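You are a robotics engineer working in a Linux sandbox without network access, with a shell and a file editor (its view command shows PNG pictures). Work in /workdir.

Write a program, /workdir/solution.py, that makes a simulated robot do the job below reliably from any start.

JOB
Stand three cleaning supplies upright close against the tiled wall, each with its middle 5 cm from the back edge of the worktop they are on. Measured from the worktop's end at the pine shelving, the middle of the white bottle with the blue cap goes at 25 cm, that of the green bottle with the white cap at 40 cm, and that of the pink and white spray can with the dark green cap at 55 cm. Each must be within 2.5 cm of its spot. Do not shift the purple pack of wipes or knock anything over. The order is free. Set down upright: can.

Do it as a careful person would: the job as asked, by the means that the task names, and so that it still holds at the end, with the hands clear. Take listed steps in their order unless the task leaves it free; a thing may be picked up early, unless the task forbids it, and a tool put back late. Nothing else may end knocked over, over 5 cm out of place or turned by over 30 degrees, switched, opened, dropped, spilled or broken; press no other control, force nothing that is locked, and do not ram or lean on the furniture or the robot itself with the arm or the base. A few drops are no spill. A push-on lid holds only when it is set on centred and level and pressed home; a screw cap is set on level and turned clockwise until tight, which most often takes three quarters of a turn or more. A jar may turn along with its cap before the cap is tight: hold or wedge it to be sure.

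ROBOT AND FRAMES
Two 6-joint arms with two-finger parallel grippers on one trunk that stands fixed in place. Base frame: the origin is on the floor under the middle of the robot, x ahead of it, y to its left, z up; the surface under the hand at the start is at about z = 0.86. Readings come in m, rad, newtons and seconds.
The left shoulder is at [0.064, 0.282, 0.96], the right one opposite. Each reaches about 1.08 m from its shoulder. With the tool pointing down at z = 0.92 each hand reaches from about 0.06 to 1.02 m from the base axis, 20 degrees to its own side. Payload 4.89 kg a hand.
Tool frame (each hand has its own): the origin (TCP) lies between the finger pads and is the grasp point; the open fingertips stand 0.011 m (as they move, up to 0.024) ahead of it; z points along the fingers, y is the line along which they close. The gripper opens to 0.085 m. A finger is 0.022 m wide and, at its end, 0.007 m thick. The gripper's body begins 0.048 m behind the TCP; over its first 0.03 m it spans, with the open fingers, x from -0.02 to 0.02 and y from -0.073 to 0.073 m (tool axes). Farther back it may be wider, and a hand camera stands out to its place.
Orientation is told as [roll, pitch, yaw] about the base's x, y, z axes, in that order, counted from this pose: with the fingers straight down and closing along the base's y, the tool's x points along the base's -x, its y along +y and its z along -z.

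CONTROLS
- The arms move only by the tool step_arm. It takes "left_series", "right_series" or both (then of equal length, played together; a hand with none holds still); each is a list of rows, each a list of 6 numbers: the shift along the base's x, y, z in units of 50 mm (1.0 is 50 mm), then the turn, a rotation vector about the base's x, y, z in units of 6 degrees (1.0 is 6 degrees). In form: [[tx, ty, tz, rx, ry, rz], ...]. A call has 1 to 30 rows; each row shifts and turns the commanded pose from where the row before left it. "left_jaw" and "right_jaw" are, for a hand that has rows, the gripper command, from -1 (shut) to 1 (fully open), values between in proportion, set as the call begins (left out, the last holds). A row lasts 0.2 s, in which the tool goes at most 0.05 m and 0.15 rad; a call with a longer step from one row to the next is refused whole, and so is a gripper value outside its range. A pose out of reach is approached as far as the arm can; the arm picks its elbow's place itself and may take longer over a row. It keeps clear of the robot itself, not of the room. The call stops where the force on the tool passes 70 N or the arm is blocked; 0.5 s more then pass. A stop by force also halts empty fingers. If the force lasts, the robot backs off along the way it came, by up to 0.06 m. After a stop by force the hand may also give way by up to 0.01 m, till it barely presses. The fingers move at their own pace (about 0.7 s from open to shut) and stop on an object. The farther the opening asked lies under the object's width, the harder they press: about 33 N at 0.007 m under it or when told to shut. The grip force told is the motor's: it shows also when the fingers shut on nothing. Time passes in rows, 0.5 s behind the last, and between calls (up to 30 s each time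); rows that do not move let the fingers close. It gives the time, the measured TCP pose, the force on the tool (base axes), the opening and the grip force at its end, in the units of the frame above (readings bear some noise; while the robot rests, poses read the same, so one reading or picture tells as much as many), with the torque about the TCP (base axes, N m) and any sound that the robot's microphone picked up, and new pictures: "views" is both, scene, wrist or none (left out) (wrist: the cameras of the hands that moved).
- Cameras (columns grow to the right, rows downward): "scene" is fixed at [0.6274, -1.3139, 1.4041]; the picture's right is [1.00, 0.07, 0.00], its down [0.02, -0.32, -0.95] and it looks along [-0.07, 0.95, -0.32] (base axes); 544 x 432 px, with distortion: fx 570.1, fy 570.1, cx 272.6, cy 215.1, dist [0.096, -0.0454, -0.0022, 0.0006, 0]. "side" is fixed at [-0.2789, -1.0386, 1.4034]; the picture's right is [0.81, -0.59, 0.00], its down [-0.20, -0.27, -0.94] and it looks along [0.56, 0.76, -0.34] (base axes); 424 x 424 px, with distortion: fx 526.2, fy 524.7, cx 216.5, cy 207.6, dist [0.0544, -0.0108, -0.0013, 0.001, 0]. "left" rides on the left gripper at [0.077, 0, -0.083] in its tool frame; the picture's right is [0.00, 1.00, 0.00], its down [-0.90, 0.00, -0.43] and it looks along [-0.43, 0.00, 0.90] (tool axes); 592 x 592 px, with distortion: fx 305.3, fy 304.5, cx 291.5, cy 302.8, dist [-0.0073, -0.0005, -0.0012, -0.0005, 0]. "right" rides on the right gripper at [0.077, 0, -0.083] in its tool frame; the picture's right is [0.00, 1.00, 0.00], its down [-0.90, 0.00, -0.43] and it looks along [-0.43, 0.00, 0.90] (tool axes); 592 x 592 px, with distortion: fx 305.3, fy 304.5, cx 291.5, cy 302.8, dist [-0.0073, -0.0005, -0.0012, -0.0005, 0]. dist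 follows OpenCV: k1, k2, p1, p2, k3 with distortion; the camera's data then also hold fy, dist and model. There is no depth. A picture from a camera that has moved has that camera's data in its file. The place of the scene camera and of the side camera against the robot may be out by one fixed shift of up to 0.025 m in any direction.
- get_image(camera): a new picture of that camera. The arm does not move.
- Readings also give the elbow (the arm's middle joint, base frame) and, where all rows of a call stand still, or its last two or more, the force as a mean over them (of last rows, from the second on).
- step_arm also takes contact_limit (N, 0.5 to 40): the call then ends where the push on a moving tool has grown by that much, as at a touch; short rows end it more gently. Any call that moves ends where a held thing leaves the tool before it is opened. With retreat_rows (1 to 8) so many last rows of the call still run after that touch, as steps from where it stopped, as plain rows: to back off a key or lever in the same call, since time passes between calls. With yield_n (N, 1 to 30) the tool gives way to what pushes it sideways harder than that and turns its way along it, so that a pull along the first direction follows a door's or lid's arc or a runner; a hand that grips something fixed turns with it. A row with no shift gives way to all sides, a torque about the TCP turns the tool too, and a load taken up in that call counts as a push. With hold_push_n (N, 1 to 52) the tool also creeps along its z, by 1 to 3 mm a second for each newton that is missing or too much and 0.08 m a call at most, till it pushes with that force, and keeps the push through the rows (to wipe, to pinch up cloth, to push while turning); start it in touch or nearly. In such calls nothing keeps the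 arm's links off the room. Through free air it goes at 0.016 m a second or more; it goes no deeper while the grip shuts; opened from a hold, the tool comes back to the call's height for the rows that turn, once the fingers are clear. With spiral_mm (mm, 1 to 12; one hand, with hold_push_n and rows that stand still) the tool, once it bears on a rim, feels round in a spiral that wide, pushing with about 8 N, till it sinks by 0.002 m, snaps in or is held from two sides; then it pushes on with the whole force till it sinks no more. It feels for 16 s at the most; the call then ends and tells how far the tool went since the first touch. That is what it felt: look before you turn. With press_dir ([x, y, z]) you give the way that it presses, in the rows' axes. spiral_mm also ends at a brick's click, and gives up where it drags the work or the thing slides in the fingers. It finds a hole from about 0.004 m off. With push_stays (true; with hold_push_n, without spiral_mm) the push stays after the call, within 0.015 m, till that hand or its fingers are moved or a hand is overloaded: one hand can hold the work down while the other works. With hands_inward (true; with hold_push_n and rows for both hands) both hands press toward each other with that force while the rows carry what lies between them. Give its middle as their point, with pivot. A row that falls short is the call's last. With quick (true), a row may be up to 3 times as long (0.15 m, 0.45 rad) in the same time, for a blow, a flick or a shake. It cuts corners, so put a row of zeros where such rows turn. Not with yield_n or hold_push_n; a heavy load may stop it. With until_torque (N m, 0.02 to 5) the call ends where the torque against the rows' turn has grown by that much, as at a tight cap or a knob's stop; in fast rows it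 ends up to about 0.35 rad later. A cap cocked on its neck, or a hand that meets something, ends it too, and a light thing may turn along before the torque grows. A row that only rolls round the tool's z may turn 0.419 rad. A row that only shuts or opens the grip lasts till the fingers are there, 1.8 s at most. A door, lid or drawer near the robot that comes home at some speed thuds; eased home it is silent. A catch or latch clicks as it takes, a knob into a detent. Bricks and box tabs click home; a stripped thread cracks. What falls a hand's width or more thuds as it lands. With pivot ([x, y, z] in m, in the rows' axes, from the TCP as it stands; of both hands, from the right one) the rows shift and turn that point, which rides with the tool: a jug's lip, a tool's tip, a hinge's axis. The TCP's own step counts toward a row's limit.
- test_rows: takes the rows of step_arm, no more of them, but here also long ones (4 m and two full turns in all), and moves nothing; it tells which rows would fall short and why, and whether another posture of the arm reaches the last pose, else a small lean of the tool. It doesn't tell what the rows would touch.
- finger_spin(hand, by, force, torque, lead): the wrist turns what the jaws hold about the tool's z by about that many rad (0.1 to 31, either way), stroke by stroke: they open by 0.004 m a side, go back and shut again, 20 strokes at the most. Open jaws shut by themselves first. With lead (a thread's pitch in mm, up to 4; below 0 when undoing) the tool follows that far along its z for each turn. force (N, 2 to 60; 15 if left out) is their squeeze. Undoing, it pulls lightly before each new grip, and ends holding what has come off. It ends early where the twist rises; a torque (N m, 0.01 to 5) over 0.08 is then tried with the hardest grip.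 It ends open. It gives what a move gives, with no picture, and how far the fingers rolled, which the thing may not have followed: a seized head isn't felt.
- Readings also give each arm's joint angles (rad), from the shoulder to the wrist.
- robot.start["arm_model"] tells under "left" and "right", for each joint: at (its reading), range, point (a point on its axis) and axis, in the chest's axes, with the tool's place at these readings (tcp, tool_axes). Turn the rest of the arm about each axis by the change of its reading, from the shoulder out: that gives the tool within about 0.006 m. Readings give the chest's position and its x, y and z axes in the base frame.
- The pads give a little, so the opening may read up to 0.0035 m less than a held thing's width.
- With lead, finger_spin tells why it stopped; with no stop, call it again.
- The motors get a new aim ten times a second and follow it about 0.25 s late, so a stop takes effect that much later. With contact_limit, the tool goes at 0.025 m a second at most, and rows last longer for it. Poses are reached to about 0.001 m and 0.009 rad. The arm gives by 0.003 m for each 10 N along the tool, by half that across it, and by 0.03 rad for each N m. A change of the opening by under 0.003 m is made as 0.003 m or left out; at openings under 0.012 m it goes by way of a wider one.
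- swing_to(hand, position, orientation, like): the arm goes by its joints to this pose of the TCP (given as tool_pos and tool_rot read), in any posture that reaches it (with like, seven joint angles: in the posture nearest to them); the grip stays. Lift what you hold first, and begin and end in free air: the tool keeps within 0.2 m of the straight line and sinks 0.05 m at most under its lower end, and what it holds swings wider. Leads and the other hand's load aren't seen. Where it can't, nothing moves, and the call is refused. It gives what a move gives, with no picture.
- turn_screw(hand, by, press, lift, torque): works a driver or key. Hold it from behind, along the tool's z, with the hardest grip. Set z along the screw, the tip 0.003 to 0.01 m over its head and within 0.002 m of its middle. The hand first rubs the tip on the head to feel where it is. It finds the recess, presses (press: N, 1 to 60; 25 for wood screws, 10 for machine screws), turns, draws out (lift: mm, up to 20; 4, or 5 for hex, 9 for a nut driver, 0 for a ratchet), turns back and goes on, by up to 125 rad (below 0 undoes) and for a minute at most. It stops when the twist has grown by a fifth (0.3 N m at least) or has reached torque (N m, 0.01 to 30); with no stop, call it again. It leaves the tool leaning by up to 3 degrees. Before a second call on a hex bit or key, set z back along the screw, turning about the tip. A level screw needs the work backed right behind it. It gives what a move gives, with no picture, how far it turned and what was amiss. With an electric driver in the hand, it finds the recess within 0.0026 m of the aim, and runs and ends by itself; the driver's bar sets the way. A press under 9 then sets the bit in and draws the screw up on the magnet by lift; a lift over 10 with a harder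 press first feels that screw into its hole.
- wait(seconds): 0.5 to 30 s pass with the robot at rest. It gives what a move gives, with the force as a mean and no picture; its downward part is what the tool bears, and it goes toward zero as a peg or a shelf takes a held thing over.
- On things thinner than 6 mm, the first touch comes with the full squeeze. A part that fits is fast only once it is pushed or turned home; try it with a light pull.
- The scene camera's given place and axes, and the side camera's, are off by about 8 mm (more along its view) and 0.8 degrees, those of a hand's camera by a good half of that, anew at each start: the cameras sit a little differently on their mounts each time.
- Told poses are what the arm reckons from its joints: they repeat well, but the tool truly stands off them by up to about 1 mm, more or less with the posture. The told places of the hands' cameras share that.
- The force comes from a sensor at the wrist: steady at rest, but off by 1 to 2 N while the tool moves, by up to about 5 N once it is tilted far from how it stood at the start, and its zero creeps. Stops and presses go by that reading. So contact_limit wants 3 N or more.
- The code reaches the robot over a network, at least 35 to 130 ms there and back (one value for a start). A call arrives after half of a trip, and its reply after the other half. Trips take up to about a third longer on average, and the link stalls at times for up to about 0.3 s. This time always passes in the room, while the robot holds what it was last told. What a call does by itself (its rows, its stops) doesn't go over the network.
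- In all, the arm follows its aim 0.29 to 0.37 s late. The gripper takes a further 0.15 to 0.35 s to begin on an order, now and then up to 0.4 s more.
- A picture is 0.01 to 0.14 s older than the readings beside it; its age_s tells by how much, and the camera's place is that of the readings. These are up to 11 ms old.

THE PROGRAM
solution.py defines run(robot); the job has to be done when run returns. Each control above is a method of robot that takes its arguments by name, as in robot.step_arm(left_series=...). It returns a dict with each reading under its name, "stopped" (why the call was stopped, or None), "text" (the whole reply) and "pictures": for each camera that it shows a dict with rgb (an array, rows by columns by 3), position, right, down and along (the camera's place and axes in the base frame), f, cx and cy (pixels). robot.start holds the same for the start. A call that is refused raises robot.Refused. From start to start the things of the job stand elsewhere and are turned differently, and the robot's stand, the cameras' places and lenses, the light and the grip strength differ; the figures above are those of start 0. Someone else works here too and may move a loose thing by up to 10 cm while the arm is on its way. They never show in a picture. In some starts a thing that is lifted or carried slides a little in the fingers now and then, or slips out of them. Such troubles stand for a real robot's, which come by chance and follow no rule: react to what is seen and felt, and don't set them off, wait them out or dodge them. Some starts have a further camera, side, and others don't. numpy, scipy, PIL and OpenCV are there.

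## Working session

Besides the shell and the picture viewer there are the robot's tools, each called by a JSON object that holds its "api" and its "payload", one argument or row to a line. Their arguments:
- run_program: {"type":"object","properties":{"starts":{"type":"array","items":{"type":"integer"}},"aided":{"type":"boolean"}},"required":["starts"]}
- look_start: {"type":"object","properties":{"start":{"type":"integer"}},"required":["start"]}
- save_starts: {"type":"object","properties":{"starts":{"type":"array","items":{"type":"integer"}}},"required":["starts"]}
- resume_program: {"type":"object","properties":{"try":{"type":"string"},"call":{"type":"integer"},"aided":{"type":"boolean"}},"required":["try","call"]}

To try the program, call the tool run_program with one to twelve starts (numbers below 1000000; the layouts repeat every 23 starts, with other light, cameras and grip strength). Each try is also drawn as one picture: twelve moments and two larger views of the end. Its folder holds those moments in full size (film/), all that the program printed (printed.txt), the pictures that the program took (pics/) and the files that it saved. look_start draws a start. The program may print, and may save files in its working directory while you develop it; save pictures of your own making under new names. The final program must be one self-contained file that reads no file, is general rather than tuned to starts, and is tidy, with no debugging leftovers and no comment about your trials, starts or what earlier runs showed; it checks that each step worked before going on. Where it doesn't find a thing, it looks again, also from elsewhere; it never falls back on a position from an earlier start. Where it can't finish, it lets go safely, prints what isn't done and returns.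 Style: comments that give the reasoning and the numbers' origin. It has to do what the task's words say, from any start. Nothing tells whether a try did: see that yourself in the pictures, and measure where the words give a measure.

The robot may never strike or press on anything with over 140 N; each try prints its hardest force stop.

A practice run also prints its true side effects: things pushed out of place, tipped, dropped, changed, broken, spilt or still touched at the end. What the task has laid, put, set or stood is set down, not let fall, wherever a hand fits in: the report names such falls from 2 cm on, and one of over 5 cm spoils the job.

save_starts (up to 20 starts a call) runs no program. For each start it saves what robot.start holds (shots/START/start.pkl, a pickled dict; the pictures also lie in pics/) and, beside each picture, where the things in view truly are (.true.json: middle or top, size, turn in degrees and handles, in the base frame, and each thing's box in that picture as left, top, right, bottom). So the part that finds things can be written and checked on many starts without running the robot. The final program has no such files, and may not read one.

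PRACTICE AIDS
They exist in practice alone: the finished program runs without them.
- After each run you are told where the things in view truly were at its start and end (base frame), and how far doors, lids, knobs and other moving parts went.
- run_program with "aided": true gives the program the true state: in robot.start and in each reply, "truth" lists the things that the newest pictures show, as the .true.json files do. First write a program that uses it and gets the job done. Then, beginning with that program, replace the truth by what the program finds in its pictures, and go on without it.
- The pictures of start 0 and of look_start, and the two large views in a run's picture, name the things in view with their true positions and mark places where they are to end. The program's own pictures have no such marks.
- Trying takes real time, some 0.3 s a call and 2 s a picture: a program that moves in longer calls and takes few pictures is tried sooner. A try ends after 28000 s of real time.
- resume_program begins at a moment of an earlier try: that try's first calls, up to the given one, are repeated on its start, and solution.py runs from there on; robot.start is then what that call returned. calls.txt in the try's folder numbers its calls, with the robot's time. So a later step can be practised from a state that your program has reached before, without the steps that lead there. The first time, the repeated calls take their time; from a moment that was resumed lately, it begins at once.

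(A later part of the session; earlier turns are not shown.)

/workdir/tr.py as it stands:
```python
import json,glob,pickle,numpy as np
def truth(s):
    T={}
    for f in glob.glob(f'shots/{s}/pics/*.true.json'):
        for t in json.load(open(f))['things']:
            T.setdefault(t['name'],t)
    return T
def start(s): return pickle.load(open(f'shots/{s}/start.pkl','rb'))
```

View /workdir/pics/a.png

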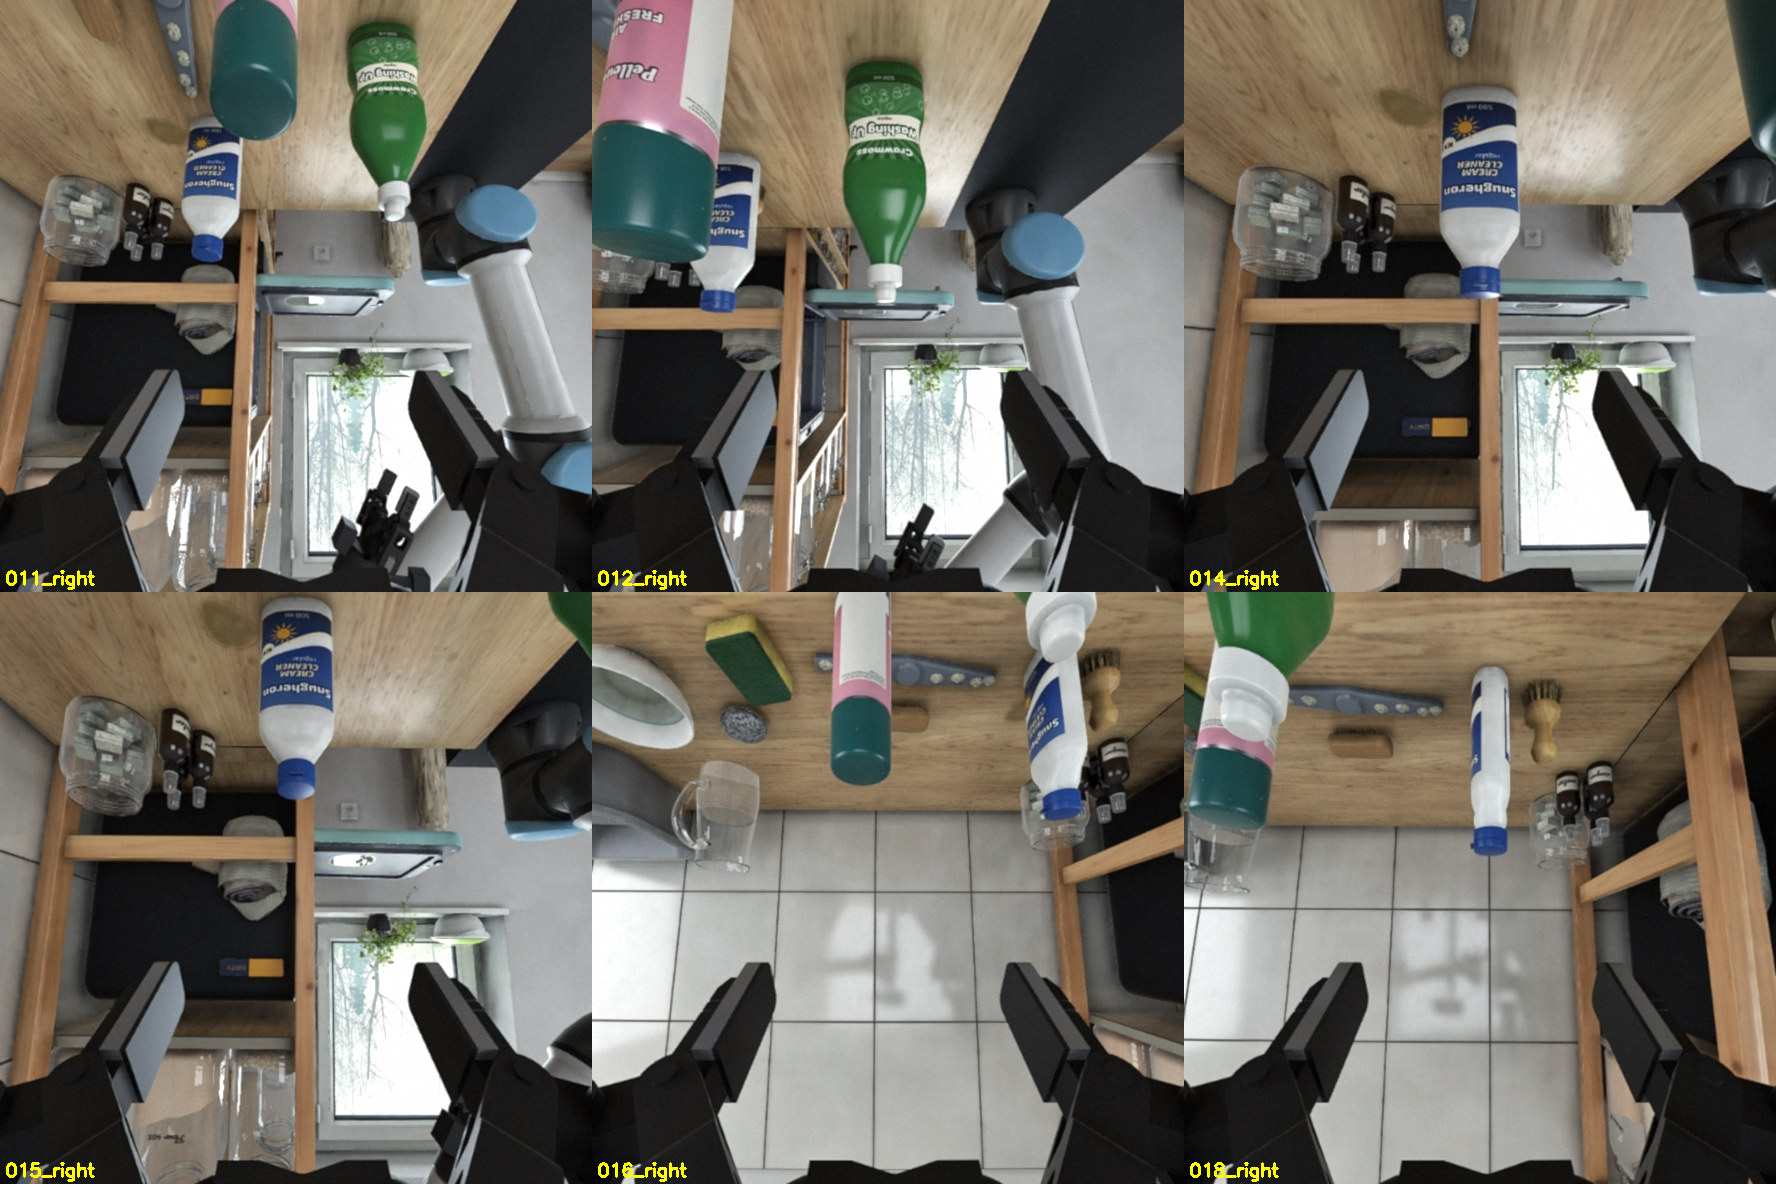

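```bash
cd /workdir; cat > vis.py <<'E'
import json,cv2,numpy as np
def load(f):
    d=json.load(open(f[:-4]+'.json')); d={k:(np.array(v) if isinstance(v,list) else v) for k,v in d.items()}
    d['rgb']=cv2.imread(f)[:,:,::-1].copy(); return d
def proj(p,P):
    d=P-p['position']; z=d@p['along']; x=d@p['right']/z; y=d@p['down']/z
    k1,k2,p1,p2,k3=p.get('dist',np.zeros(5)); r=x*x+y*y; s=1+k1*r+k2*r*r
    return np.stack([p['f']*(x*s+2*p1*x*y+p2*(r+2*x*x))+p['cx'],p.get('fy',p['f'])*(y*s+p1*(r+2*y*y)+2*p2*x*y)+p['cy']],-1)
def rect(p,o,u,v,W,H,res):
    a,b=np.meshgrid(np.arange(W)*res,np.arange(H)*res)
    uv=proj(p,np.array(o)+a[...,None]*np.array(u)+b[...,None]*np.array(v)).astype('f4')
    return cv2.remap(p['rgb'],uv[...,0],uv[...,1],cv2.INTER_CUBIC)[:,:,::-1].copy()
E
python3 -c "
from vis import *
R='runs/005_start0/pics/'
ims=[]
for f,c,u in [('012_right',(.321,.037),(1,0,0)),('014_right',(.537,.163),(1,0,0)),('018_right',(.537,.163),(0,1,0)),('016_right',(.447,-.073),(0,1,0))]:
    im=rect(load(R+f+'.png'),np.array([*c,1.10])-0.06*np.array(u),u,(0,0,-1),360,780,1/3000)
    for k in range(0,780,30): cv2.line(im,(0,k),(359,k),(0,0,255) if k%150==120 else (0,200,200),1); cv2.putText(im,str(240-k//3),(0,k),0,.4,(255,255,255))
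    for k in range(0,360,30): cv2.line(im,(k,0),(k,779),(0,0,255) if k==180 else (0,200,200),1)
    ims.append(im)
cv2.imwrite('pics/a.png',np.hstack(ims))
ims=[]
for f in ['002_left','004_left','002_right']:
    im=rect(load(R+f+'.png'),(1.1,.6,.86),(0,-1,0),(-1,0,0),560,660,1/600)
    for x in(.979,.991,.203): cv2.line(im,(200,int((1.1-x)*600)),(260,int((1.1-x)*600)),(0,0,255),1)
    for y in(.397,): cv2.line(im,(int((.6-y)*600),500),(int((.6-y)*600),560),(0,0,255),1)
    ims.append(im)
cv2.imwrite('pics/b.png',np.hstack(ims))
"
```

```text
(no output)
```

View /workdir/pics/a.png

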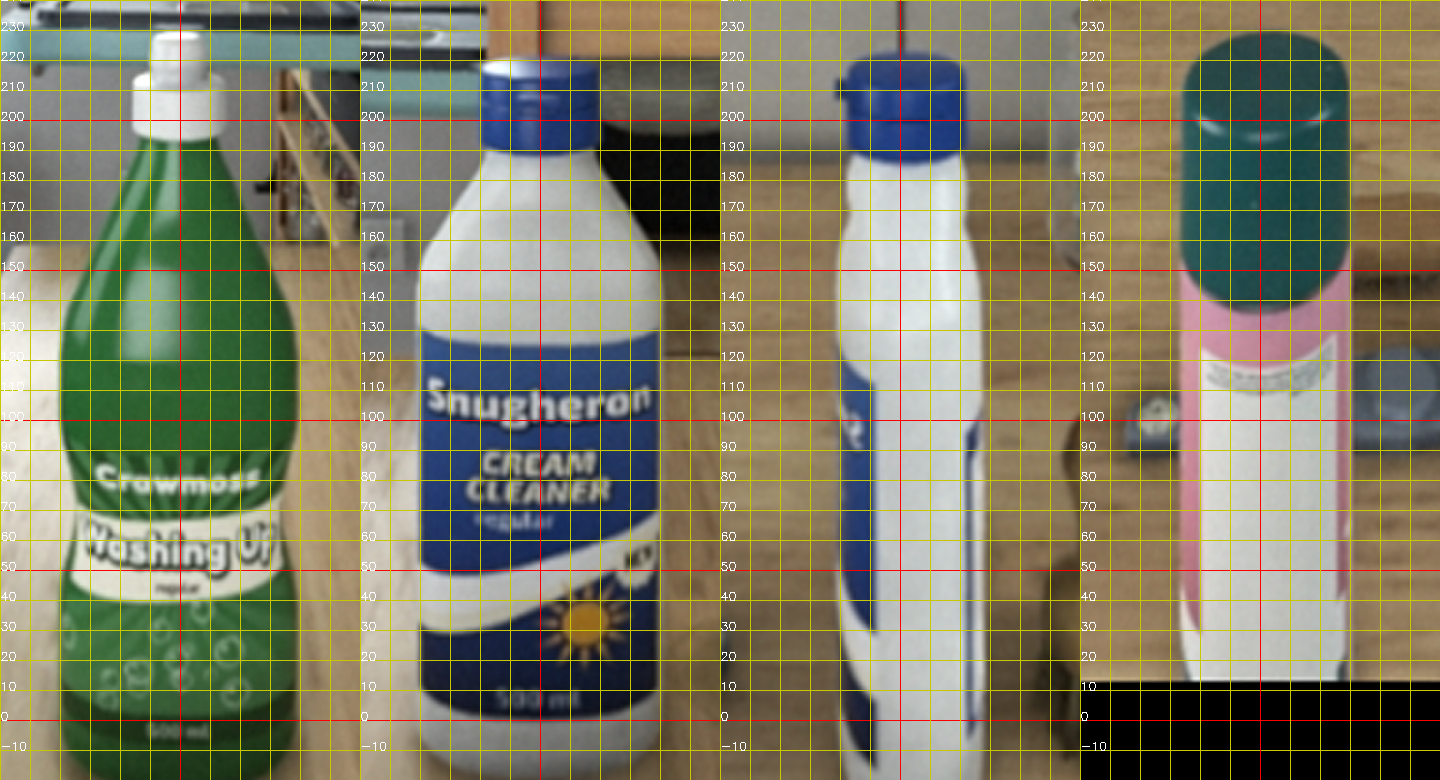

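View /workdir/pics/b.png

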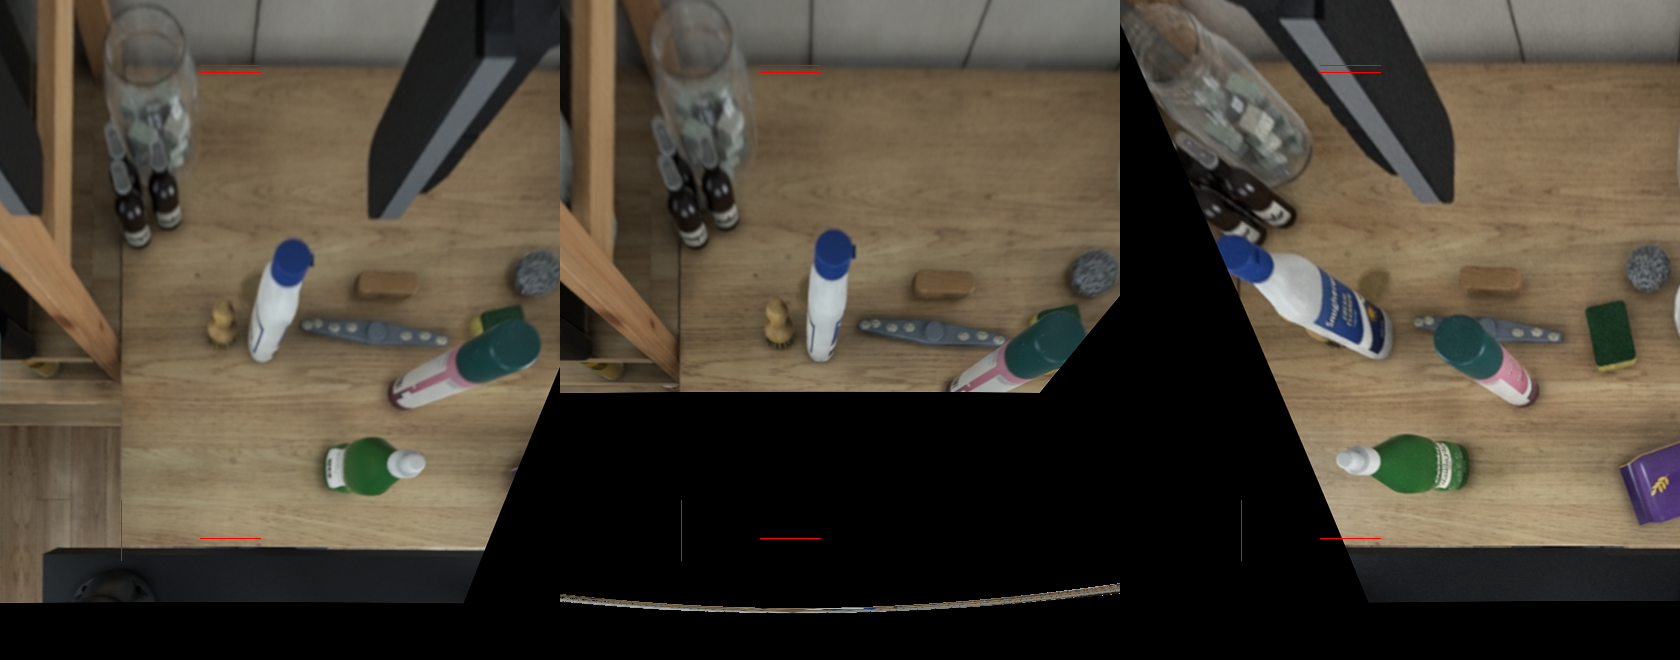

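```bash
cd /workdir; python3 -c "
from vis import *
R='runs/005_start0/pics/'
ims=[]
for z in (1.08,1.25):
  a=[rect(load(R+f+'.png'),(.7,.8,z),(0,-1,0),(-1,0,0),330,420,1/600) for f in ['002_left','008_left','006_left']]
  for im in a:
    for x in np.arange(.1,.7,.1): cv2.line(im,(0,int((.7-x)*600)),(330,int((.7-x)*600)),(0,0,255),1); cv2.putText(im,'%.1f'%x,(290,int((.7-x)*600)),0,.4,(255,255,255))
    for y in np.arange(.3,.8,.1): cv2.line(im,(int((.8-y)*600),0),(int((.8-y)*600),420),(0,0,255),1); cv2.putText(im,'%.1f'%y,(int((.8-y)*600),12),0,.4,(255,255,255))
  ims.append(np.hstack(a))
a=[rect(load(R+f+'.png'),(1.1,.4,1.7),(-1,0,0),(0,0,-1),495,450,1/500) for f in ['006_right','014_right']]
for im in a:
    for x in np.arange(.2,1.1,.1): cv2.line(im,(int((1.1-x)*500),0),(int((1.1-x)*500),20),(0,0,255),1); cv2.putText(im,'%.1f'%x,(int((1.1-x)*500),30),0,.4,(0,0,255))
    cv2.line(im,(int((1.1-.487)*500),0),(int((1.1-.487)*500),450),(0,0,255),1)
cv2.imwrite('pics/b.png',np.vstack([ims[0],np.hstack(a)]))
"
```

```text
(no output)
```

View /workdir/pics/b.png

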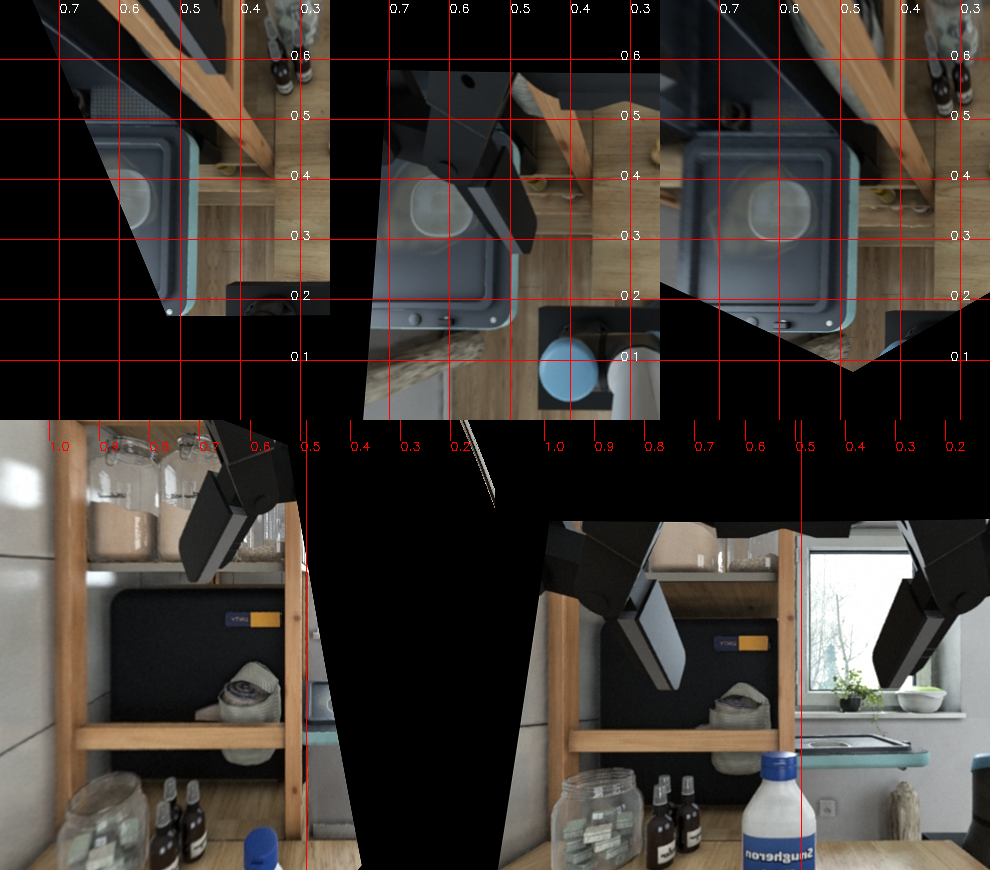

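```bash
cd /workdir; cat > kin.py <<'E'
import numpy as np
from scipy.spatial.transform import Rotation as Rot
R0=np.diag([-1.,1,-1]); UP=np.array([0,0,1.])
def ori(tilt,yaw): return Rot.from_euler('yz',np.stack(np.broadcast_arrays(-np.asarray(tilt,float),yaw),-1),degrees=True).as_matrix()@R0
def ik(hand,p,R):
    m=np.array([1,1 if hand=='left' else -1,1.]); p=p*m; zt=R[...,2]*m; xt=R[...,0]*m
    B=np.array([.06,.42,.96]); w5=p-.242*zt; D=w5-B; rho=np.hypot(D[...,0],D[...,1])
    psi=np.arctan2(D[...,1],D[...,0])+np.arcsin(np.clip(.134/rho,-1,1))
    r=np.stack([np.cos(psi),np.sin(psi),0*psi],-1); s=np.stack([-np.sin(psi),np.cos(psi),0*psi],-1)
    a=np.cross(zt,s); a/=np.linalg.norm(a,axis=-1,keepdims=True)
    w4=w5+.134*s-.1*a; X=((w4-B)*r).sum(-1); H=(w4-B)[...,2]
    c=(X*X+H*H-.425**2-.392**2)/(2*.425*.392); q3=np.arccos(np.clip(c,-1,1))
    q1=np.arctan2(X,H)-np.arctan2(.392*np.sin(q3),.425+.392*np.cos(q3))
    phi=np.arctan2(-a[...,2],(a*r).sum(-1))
    q5=np.pi/2+np.arcsin((zt*s).sum(-1)); q6=np.arctan2((np.cross(a,xt)*zt).sum(-1),-(a*xt).sum(-1))
    el=B+.425*(np.sin(q1)[...,None]*r+np.cos(q1)[...,None]*UP)
    caps=[(B-.138*s,el-.138*s,.055),(el-.14*s,el-.02*s,.06),(el,w4,.04),(w4+.02*s,w4-.134*s,.045),(w4-.134*s-.01*a,w5,.045),(w5-.02*zt,p-.11*zt,.045)]
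    return np.stack([-psi,q1,q3,q1+q3-phi,q5,q6],-1),.817-np.hypot(X,H),[(u*m,v*m,r) for u,v,r in caps]
E
python3 -c "
from kin import *
print(ik('left',np.array([.35,.2,1.45]),ori(60,30))[0],ik('right',np.array([.54,-.02,1.15]),ori(55,90))[0])
for back,end in [(.991,.397),(.991,.447),(.991,.347),(.991,.597),(1.041,.347),(1.041,.447)]:
  for name,d,h in [('white',.25,.15),('green',.4,.12),('can',.55,.135)]:
    for hand in ['left','right']:
      out=[]
      for tilt in (40,50,60,70):
        best=None
        for yaw in range(-60,61,5):
            R=ori(tilt,yaw); u=np.array([np.cos(np.radians(yaw)),np.sin(np.radians(yaw)),0])
            p=np.array([back-.053,end-d,.86+h+.02])-.008*u
            q,slack,caps=ik(hand,p,R)
            P=np.concatenate([np.linspace(a,b,12) for a,b,r in caps]); r=np.repeat([c[2] for c in caps],12)
            sh=(np.hypot(np.maximum(back-.495-P[:,0],0),np.maximum(end-P[:,1],0))-r).min()
            jug=(np.hypot(np.maximum(np.hypot(P[:,0]-(back-.211),P[:,1]-(end-.787))-.065,0),np.maximum(P[:,2]-1.07,0))-r).min()
            sc=min(slack*2,sh,jug)
            if best is None or sc>best[0]: best=(sc,'t%d y%3d sl%4d sh%4d jug%4d'%(tilt,yaw,slack*1e3,sh*1e3,jug*1e3))
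        out.append(best)
      if max(out)[0]>0: print(back,end,name,hand[0],' | '.join(o[1] for o in out))
"
```

```text
[ 0.8463262  -0.31257199  1.42364621  1.4438099   2.58415293  1.18406874] [ 0.13763648  0.07079185  1.79604138  2.06032695  0.62424377 -1.33384418]
0.991 0.397 white l t40 y 40 sl  46 sh  69 jug 348 | t50 y 45 sl  48 sh  86 jug 304 | t60 y 45 sl  57 sh  98 jug 274 | t70 y 45 sl  56 sh 105 jug 252
0.991 0.397 white r t40 y 35 sl   0 sh 250 jug 163 | t50 y 35 sl  26 sh 257 jug 152 | t60 y 35 sl  43 sh 264 jug 140 | t70 y 35 sl  50 sh 268 jug 136
0.991 0.397 green l t40 y  5 sl  51 sh 104 jug 274 | t50 y 10 sl  63 sh 118 jug 254 | t60 y 10 sl  73 sh 124 jug 247 | t70 y 10 sl  73 sh 130 jug 243
0.991 0.397 green r t40 y  0 sl  61 sh 355 jug 115 | t50 y-10 sl  66 sh 318 jug 144 | t60 y-10 sl  76 sh 314 jug 154 | t70 y-10 sl  76 sh 310 jug 164
0.991 0.397 can l t40 y-35 sl   0 sh 116 jug 189 | t50 y-35 sl  25 sh 114 jug 191 | t60 y-35 sl  42 sh 112 jug 195 | t70 y-35 sl  48 sh 110 jug 198
0.991 0.397 can r t40 y-40 sl  52 sh 391 jug  91 | t50 y-45 sl  54 sh 357 jug 100 | t60 y-45 sl  62 sh 338 jug 108 | t70 y-45 sl  60 sh 325 jug 125
0.991 0.447 white l t40 y 45 sl  54 sh  96 jug 338 | t50 y 50 sl  55 sh 114 jug 293 | t60 y 50 sl  64 sh 125 jug 260 | t70 y 50 sl  64 sh 132 jug 236
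0.991 0.447 white r t40 y 35 sl -27 sh 250 jug 152 | t50 y 35 sl  -1 sh 257 jug 143 | t60 y 35 sl  15 sh 264 jug 140 | t70 y 35 sl  22 sh 268 jug 137
0.991 0.447 green l t40 y 10 sl  68 sh 134 jug 264 | t50 y 15 sl  79 sh 148 jug 240 | t60 y 15 sl  89 sh 155 jug 229 | t70 y 15 sl  88 sh 161 jug 223
0.991 0.447 green r t40 y 10 sl  47 sh 368 jug  88 | t50 y  0 sl  57 sh 355 jug 111 | t60 y -5 sl  59 sh 334 jug 136 | t70 y  0 sl  71 sh 355 jug 126
0.991 0.447 can l t40 y-30 sl  26 sh 148 jug 182 | t50 y-35 sl  52 sh 138 jug 191 | t60 y-30 sl  68 sh 144 jug 186 | t70 y-25 sl  73 sh 153 jug 179
0.991 0.447 can r t40 y-35 sl  42 sh 403 jug  80 | t50 y-40 sl  44 sh 370 jug  86 | t60 y-40 sl  52 sh 354 jug  95 | t70 y-40 sl  49 sh 341 jug 111
0.991 0.347 white l t40 y 40 sl  23 sh  46 jug 348 | t50 y 40 sl  38 sh  59 jug 316 | t60 y 40 sl  47 sh  71 jug 289 | t70 y 40 sl  45 sh  78 jug 269
0.991 0.347 white r t40 y 30 sl  25 sh 244 jug 188 | t50 y 30 sl  52 sh 251 jug 167 | t60 y 30 sl  70 sh 256 jug 157 | t70 y 30 sl  77 sh 260 jug 154
0.991 0.347 green l t40 y -5 sl  39 sh  68 jug 291 | t50 y  5 sl  45 sh  89 jug 267 | t60 y  5 sl  56 sh  95 jug 263 | t70 y  5 sl  56 sh 100 jug 261
0.991 0.347 green r t40 y-10 sl  71 sh 324 jug 143 | t50 y-15 sl  82 sh 300 jug 160 | t60 y-15 sl  92 sh 294 jug 172 | t70 y-15 sl  91 sh 289 jug 183
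0.991 0.347 can l t40 y-35 sl -27 sh  92 jug 189 | t50 y-35 sl  -2 sh  90 jug 191 | t60 y-35 sl  13 sh  89 jug 195 | t70 y-35 sl  19 sh  88 jug 198
0.991 0.347 can r t40 y-45 sl  60 sh 380 jug 102 | t50 y-50 sl  61 sh 345 jug 112 | t60 y-50 sl  70 sh 325 jug 121 | t70 y-50 sl  68 sh 310 jug 138
0.991 0.597 white l t40 y 50 sl  88 sh 169 jug 324 | t50 y 50 sl 105 sh 185 jug 293 | t60 y 55 sl 101 sh 201 jug 249 | t70 y 50 sl 113 sh 204 jug 236
0.991 0.597 green l t40 y 20 sl 113 sh 218 jug 243 | t50 y 20 sl 134 sh 226 jug 225 | t60 y 15 sl 155 sh 224 jug 229 | t70 y 15 sl 157 sh 228 jug 223
0.991 0.597 green r t40 y 35 sl -21 sh 400 jug  24 | t50 y 30 sl   2 sh 401 jug  14 | t60 y 25 sl  14 sh 398 jug  26 | t70 y 20 sl  13 sh 393 jug  46
0.991 0.597 can l t40 y-30 sl  92 sh 222 jug 182 | t50 y-40 sl 113 sh 202 jug 199 | t60 y-40 sl 130 sh 195 jug 203 | t70 y-35 sl 140 sh 199 jug 198
0.991 0.597 can r t40 y-10 sl  17 sh 474 jug  33 | t50 y-20 sl  15 sh 433 jug  32 | t60 y-20 sl  23 sh 424 jug  37 | t70 y-20 sl  20 sh 418 jug  51
1.041 0.347 white l t40 y 20 sl  22 sh  33 jug 395 | t50 y 25 sl  32 sh  51 jug 360 | t60 y 25 sl  42 sh  61 jug 342 | t70 y 25 sl  41 sh  69 jug 328
1.041 0.347 white r t40 y 30 sl -16 sh 244 jug 188 | t50 y 30 sl   9 sh 251 jug 167 | t60 y 30 sl  26 sh 256 jug 157 | t70 y 30 sl  33 sh 260 jug 153
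1.041 0.347 green l t40 y-30 sl   9 sh  39 jug 325 | t50 y-15 sl  29 sh  64 jug 306 | t60 y-10 sl  39 sh  76 jug 298 | t70 y-10 sl  43 sh  78 jug 299
1.041 0.347 green r t40 y 10 sl  49 sh 368 jug  93 | t50 y  0 sl  63 sh 355 jug 117 | t60 y -5 sl  68 sh 334 jug 140 | t70 y -5 sl  70 sh 332 jug 147
1.041 0.347 can r t40 y-35 sl  38 sh 403 jug  83 | t50 y-40 sl  43 sh 370 jug  91 | t60 y-40 sl  51 sh 354 jug 102 | t70 y-35 sl  61 sh 359 jug 103
1.041 0.447 white l t40 y 30 sl  42 sh  87 jug 371 | t50 y 35 sl  50 sh 105 jug 330 | t60 y 35 sl  59 sh 116 jug 305 | t70 y 30 sl  71 sh 117 jug 308
1.041 0.447 green l t40 y-15 sl  49 sh 104 jug 305 | t50 y -5 sl  66 sh 123 jug 289 | t60 y  0 sl  73 sh 137 jug 277 | t70 y  0 sl  77 sh 139 jug 277
1.041 0.447 green r t40 y 30 sl  12 sh 394 jug  42 | t50 y 15 sl  32 sh 378 jug  64 | t60 y 10 sl  42 sh 372 jug  83 | t70 y 10 sl  46 sh 374 jug  86
1.041 0.447 can l t40 y-30 sl -16 sh 157 jug 182 | t50 y-30 sl   9 sh 155 jug 184 | t60 y-30 sl  25 sh 153 jug 186 | t70 y-30 sl  31 sh 151 jug 189
1.041 0.447 can r t40 y-20 sl  29 sh 444 jug  50 | t50 y-30 sl  26 sh 400 jug  62 | t60 y-30 sl  35 sh 387 jug  71 | t70 y-25 sl  45 sh 397 jug  71
```

```bash
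cd /workdir; python3 -c "
from vis import *
R='runs/005_start0/pics/'
a=[rect(load(R+f+'.png'),(.3,.6,.797),(0,-1,0),(-1,0,0),600,300,1/500) for f in ['008_left','008_right']]
for im in a:
    for x in np.arange(-.2,.3,.1): cv2.line(im,(0,int((.3-x)*500)),(600,int((.3-x)*500)),(0,0,255),1); cv2.putText(im,'%.1f'%x,(560,int((.3-x)*500)),0,.4,(255,255,255))
    cv2.line(im,(300,0),(300,300),(0,0,255),1)
b=[]
from tr import *
for s in (6,11):
  im=rect(start(s)['pictures']['scene'],(-.4,0,1.8),(1,0,0),(0,0,-1),600,500,1/500)
  for x in np.arange(-.3,.3,.1): cv2.line(im,(int((x+.4)*500),0),(int((x+.4)*500),500),(0,0,255),1); cv2.putText(im,'%.1f'%x,(int((x+.4)*500),490),0,.4,(255,255,255))
  for z in np.arange(.9,1.8,.1): cv2.putText(im,'%.1f'%z,(0,int((1.8-z)*500)),0,.4,(0,255,255))
  b.append(im)
cv2.imwrite('pics/b.png',np.vstack([np.hstack(a),np.hstack(b)]))
"
```

```text
(no output)
```

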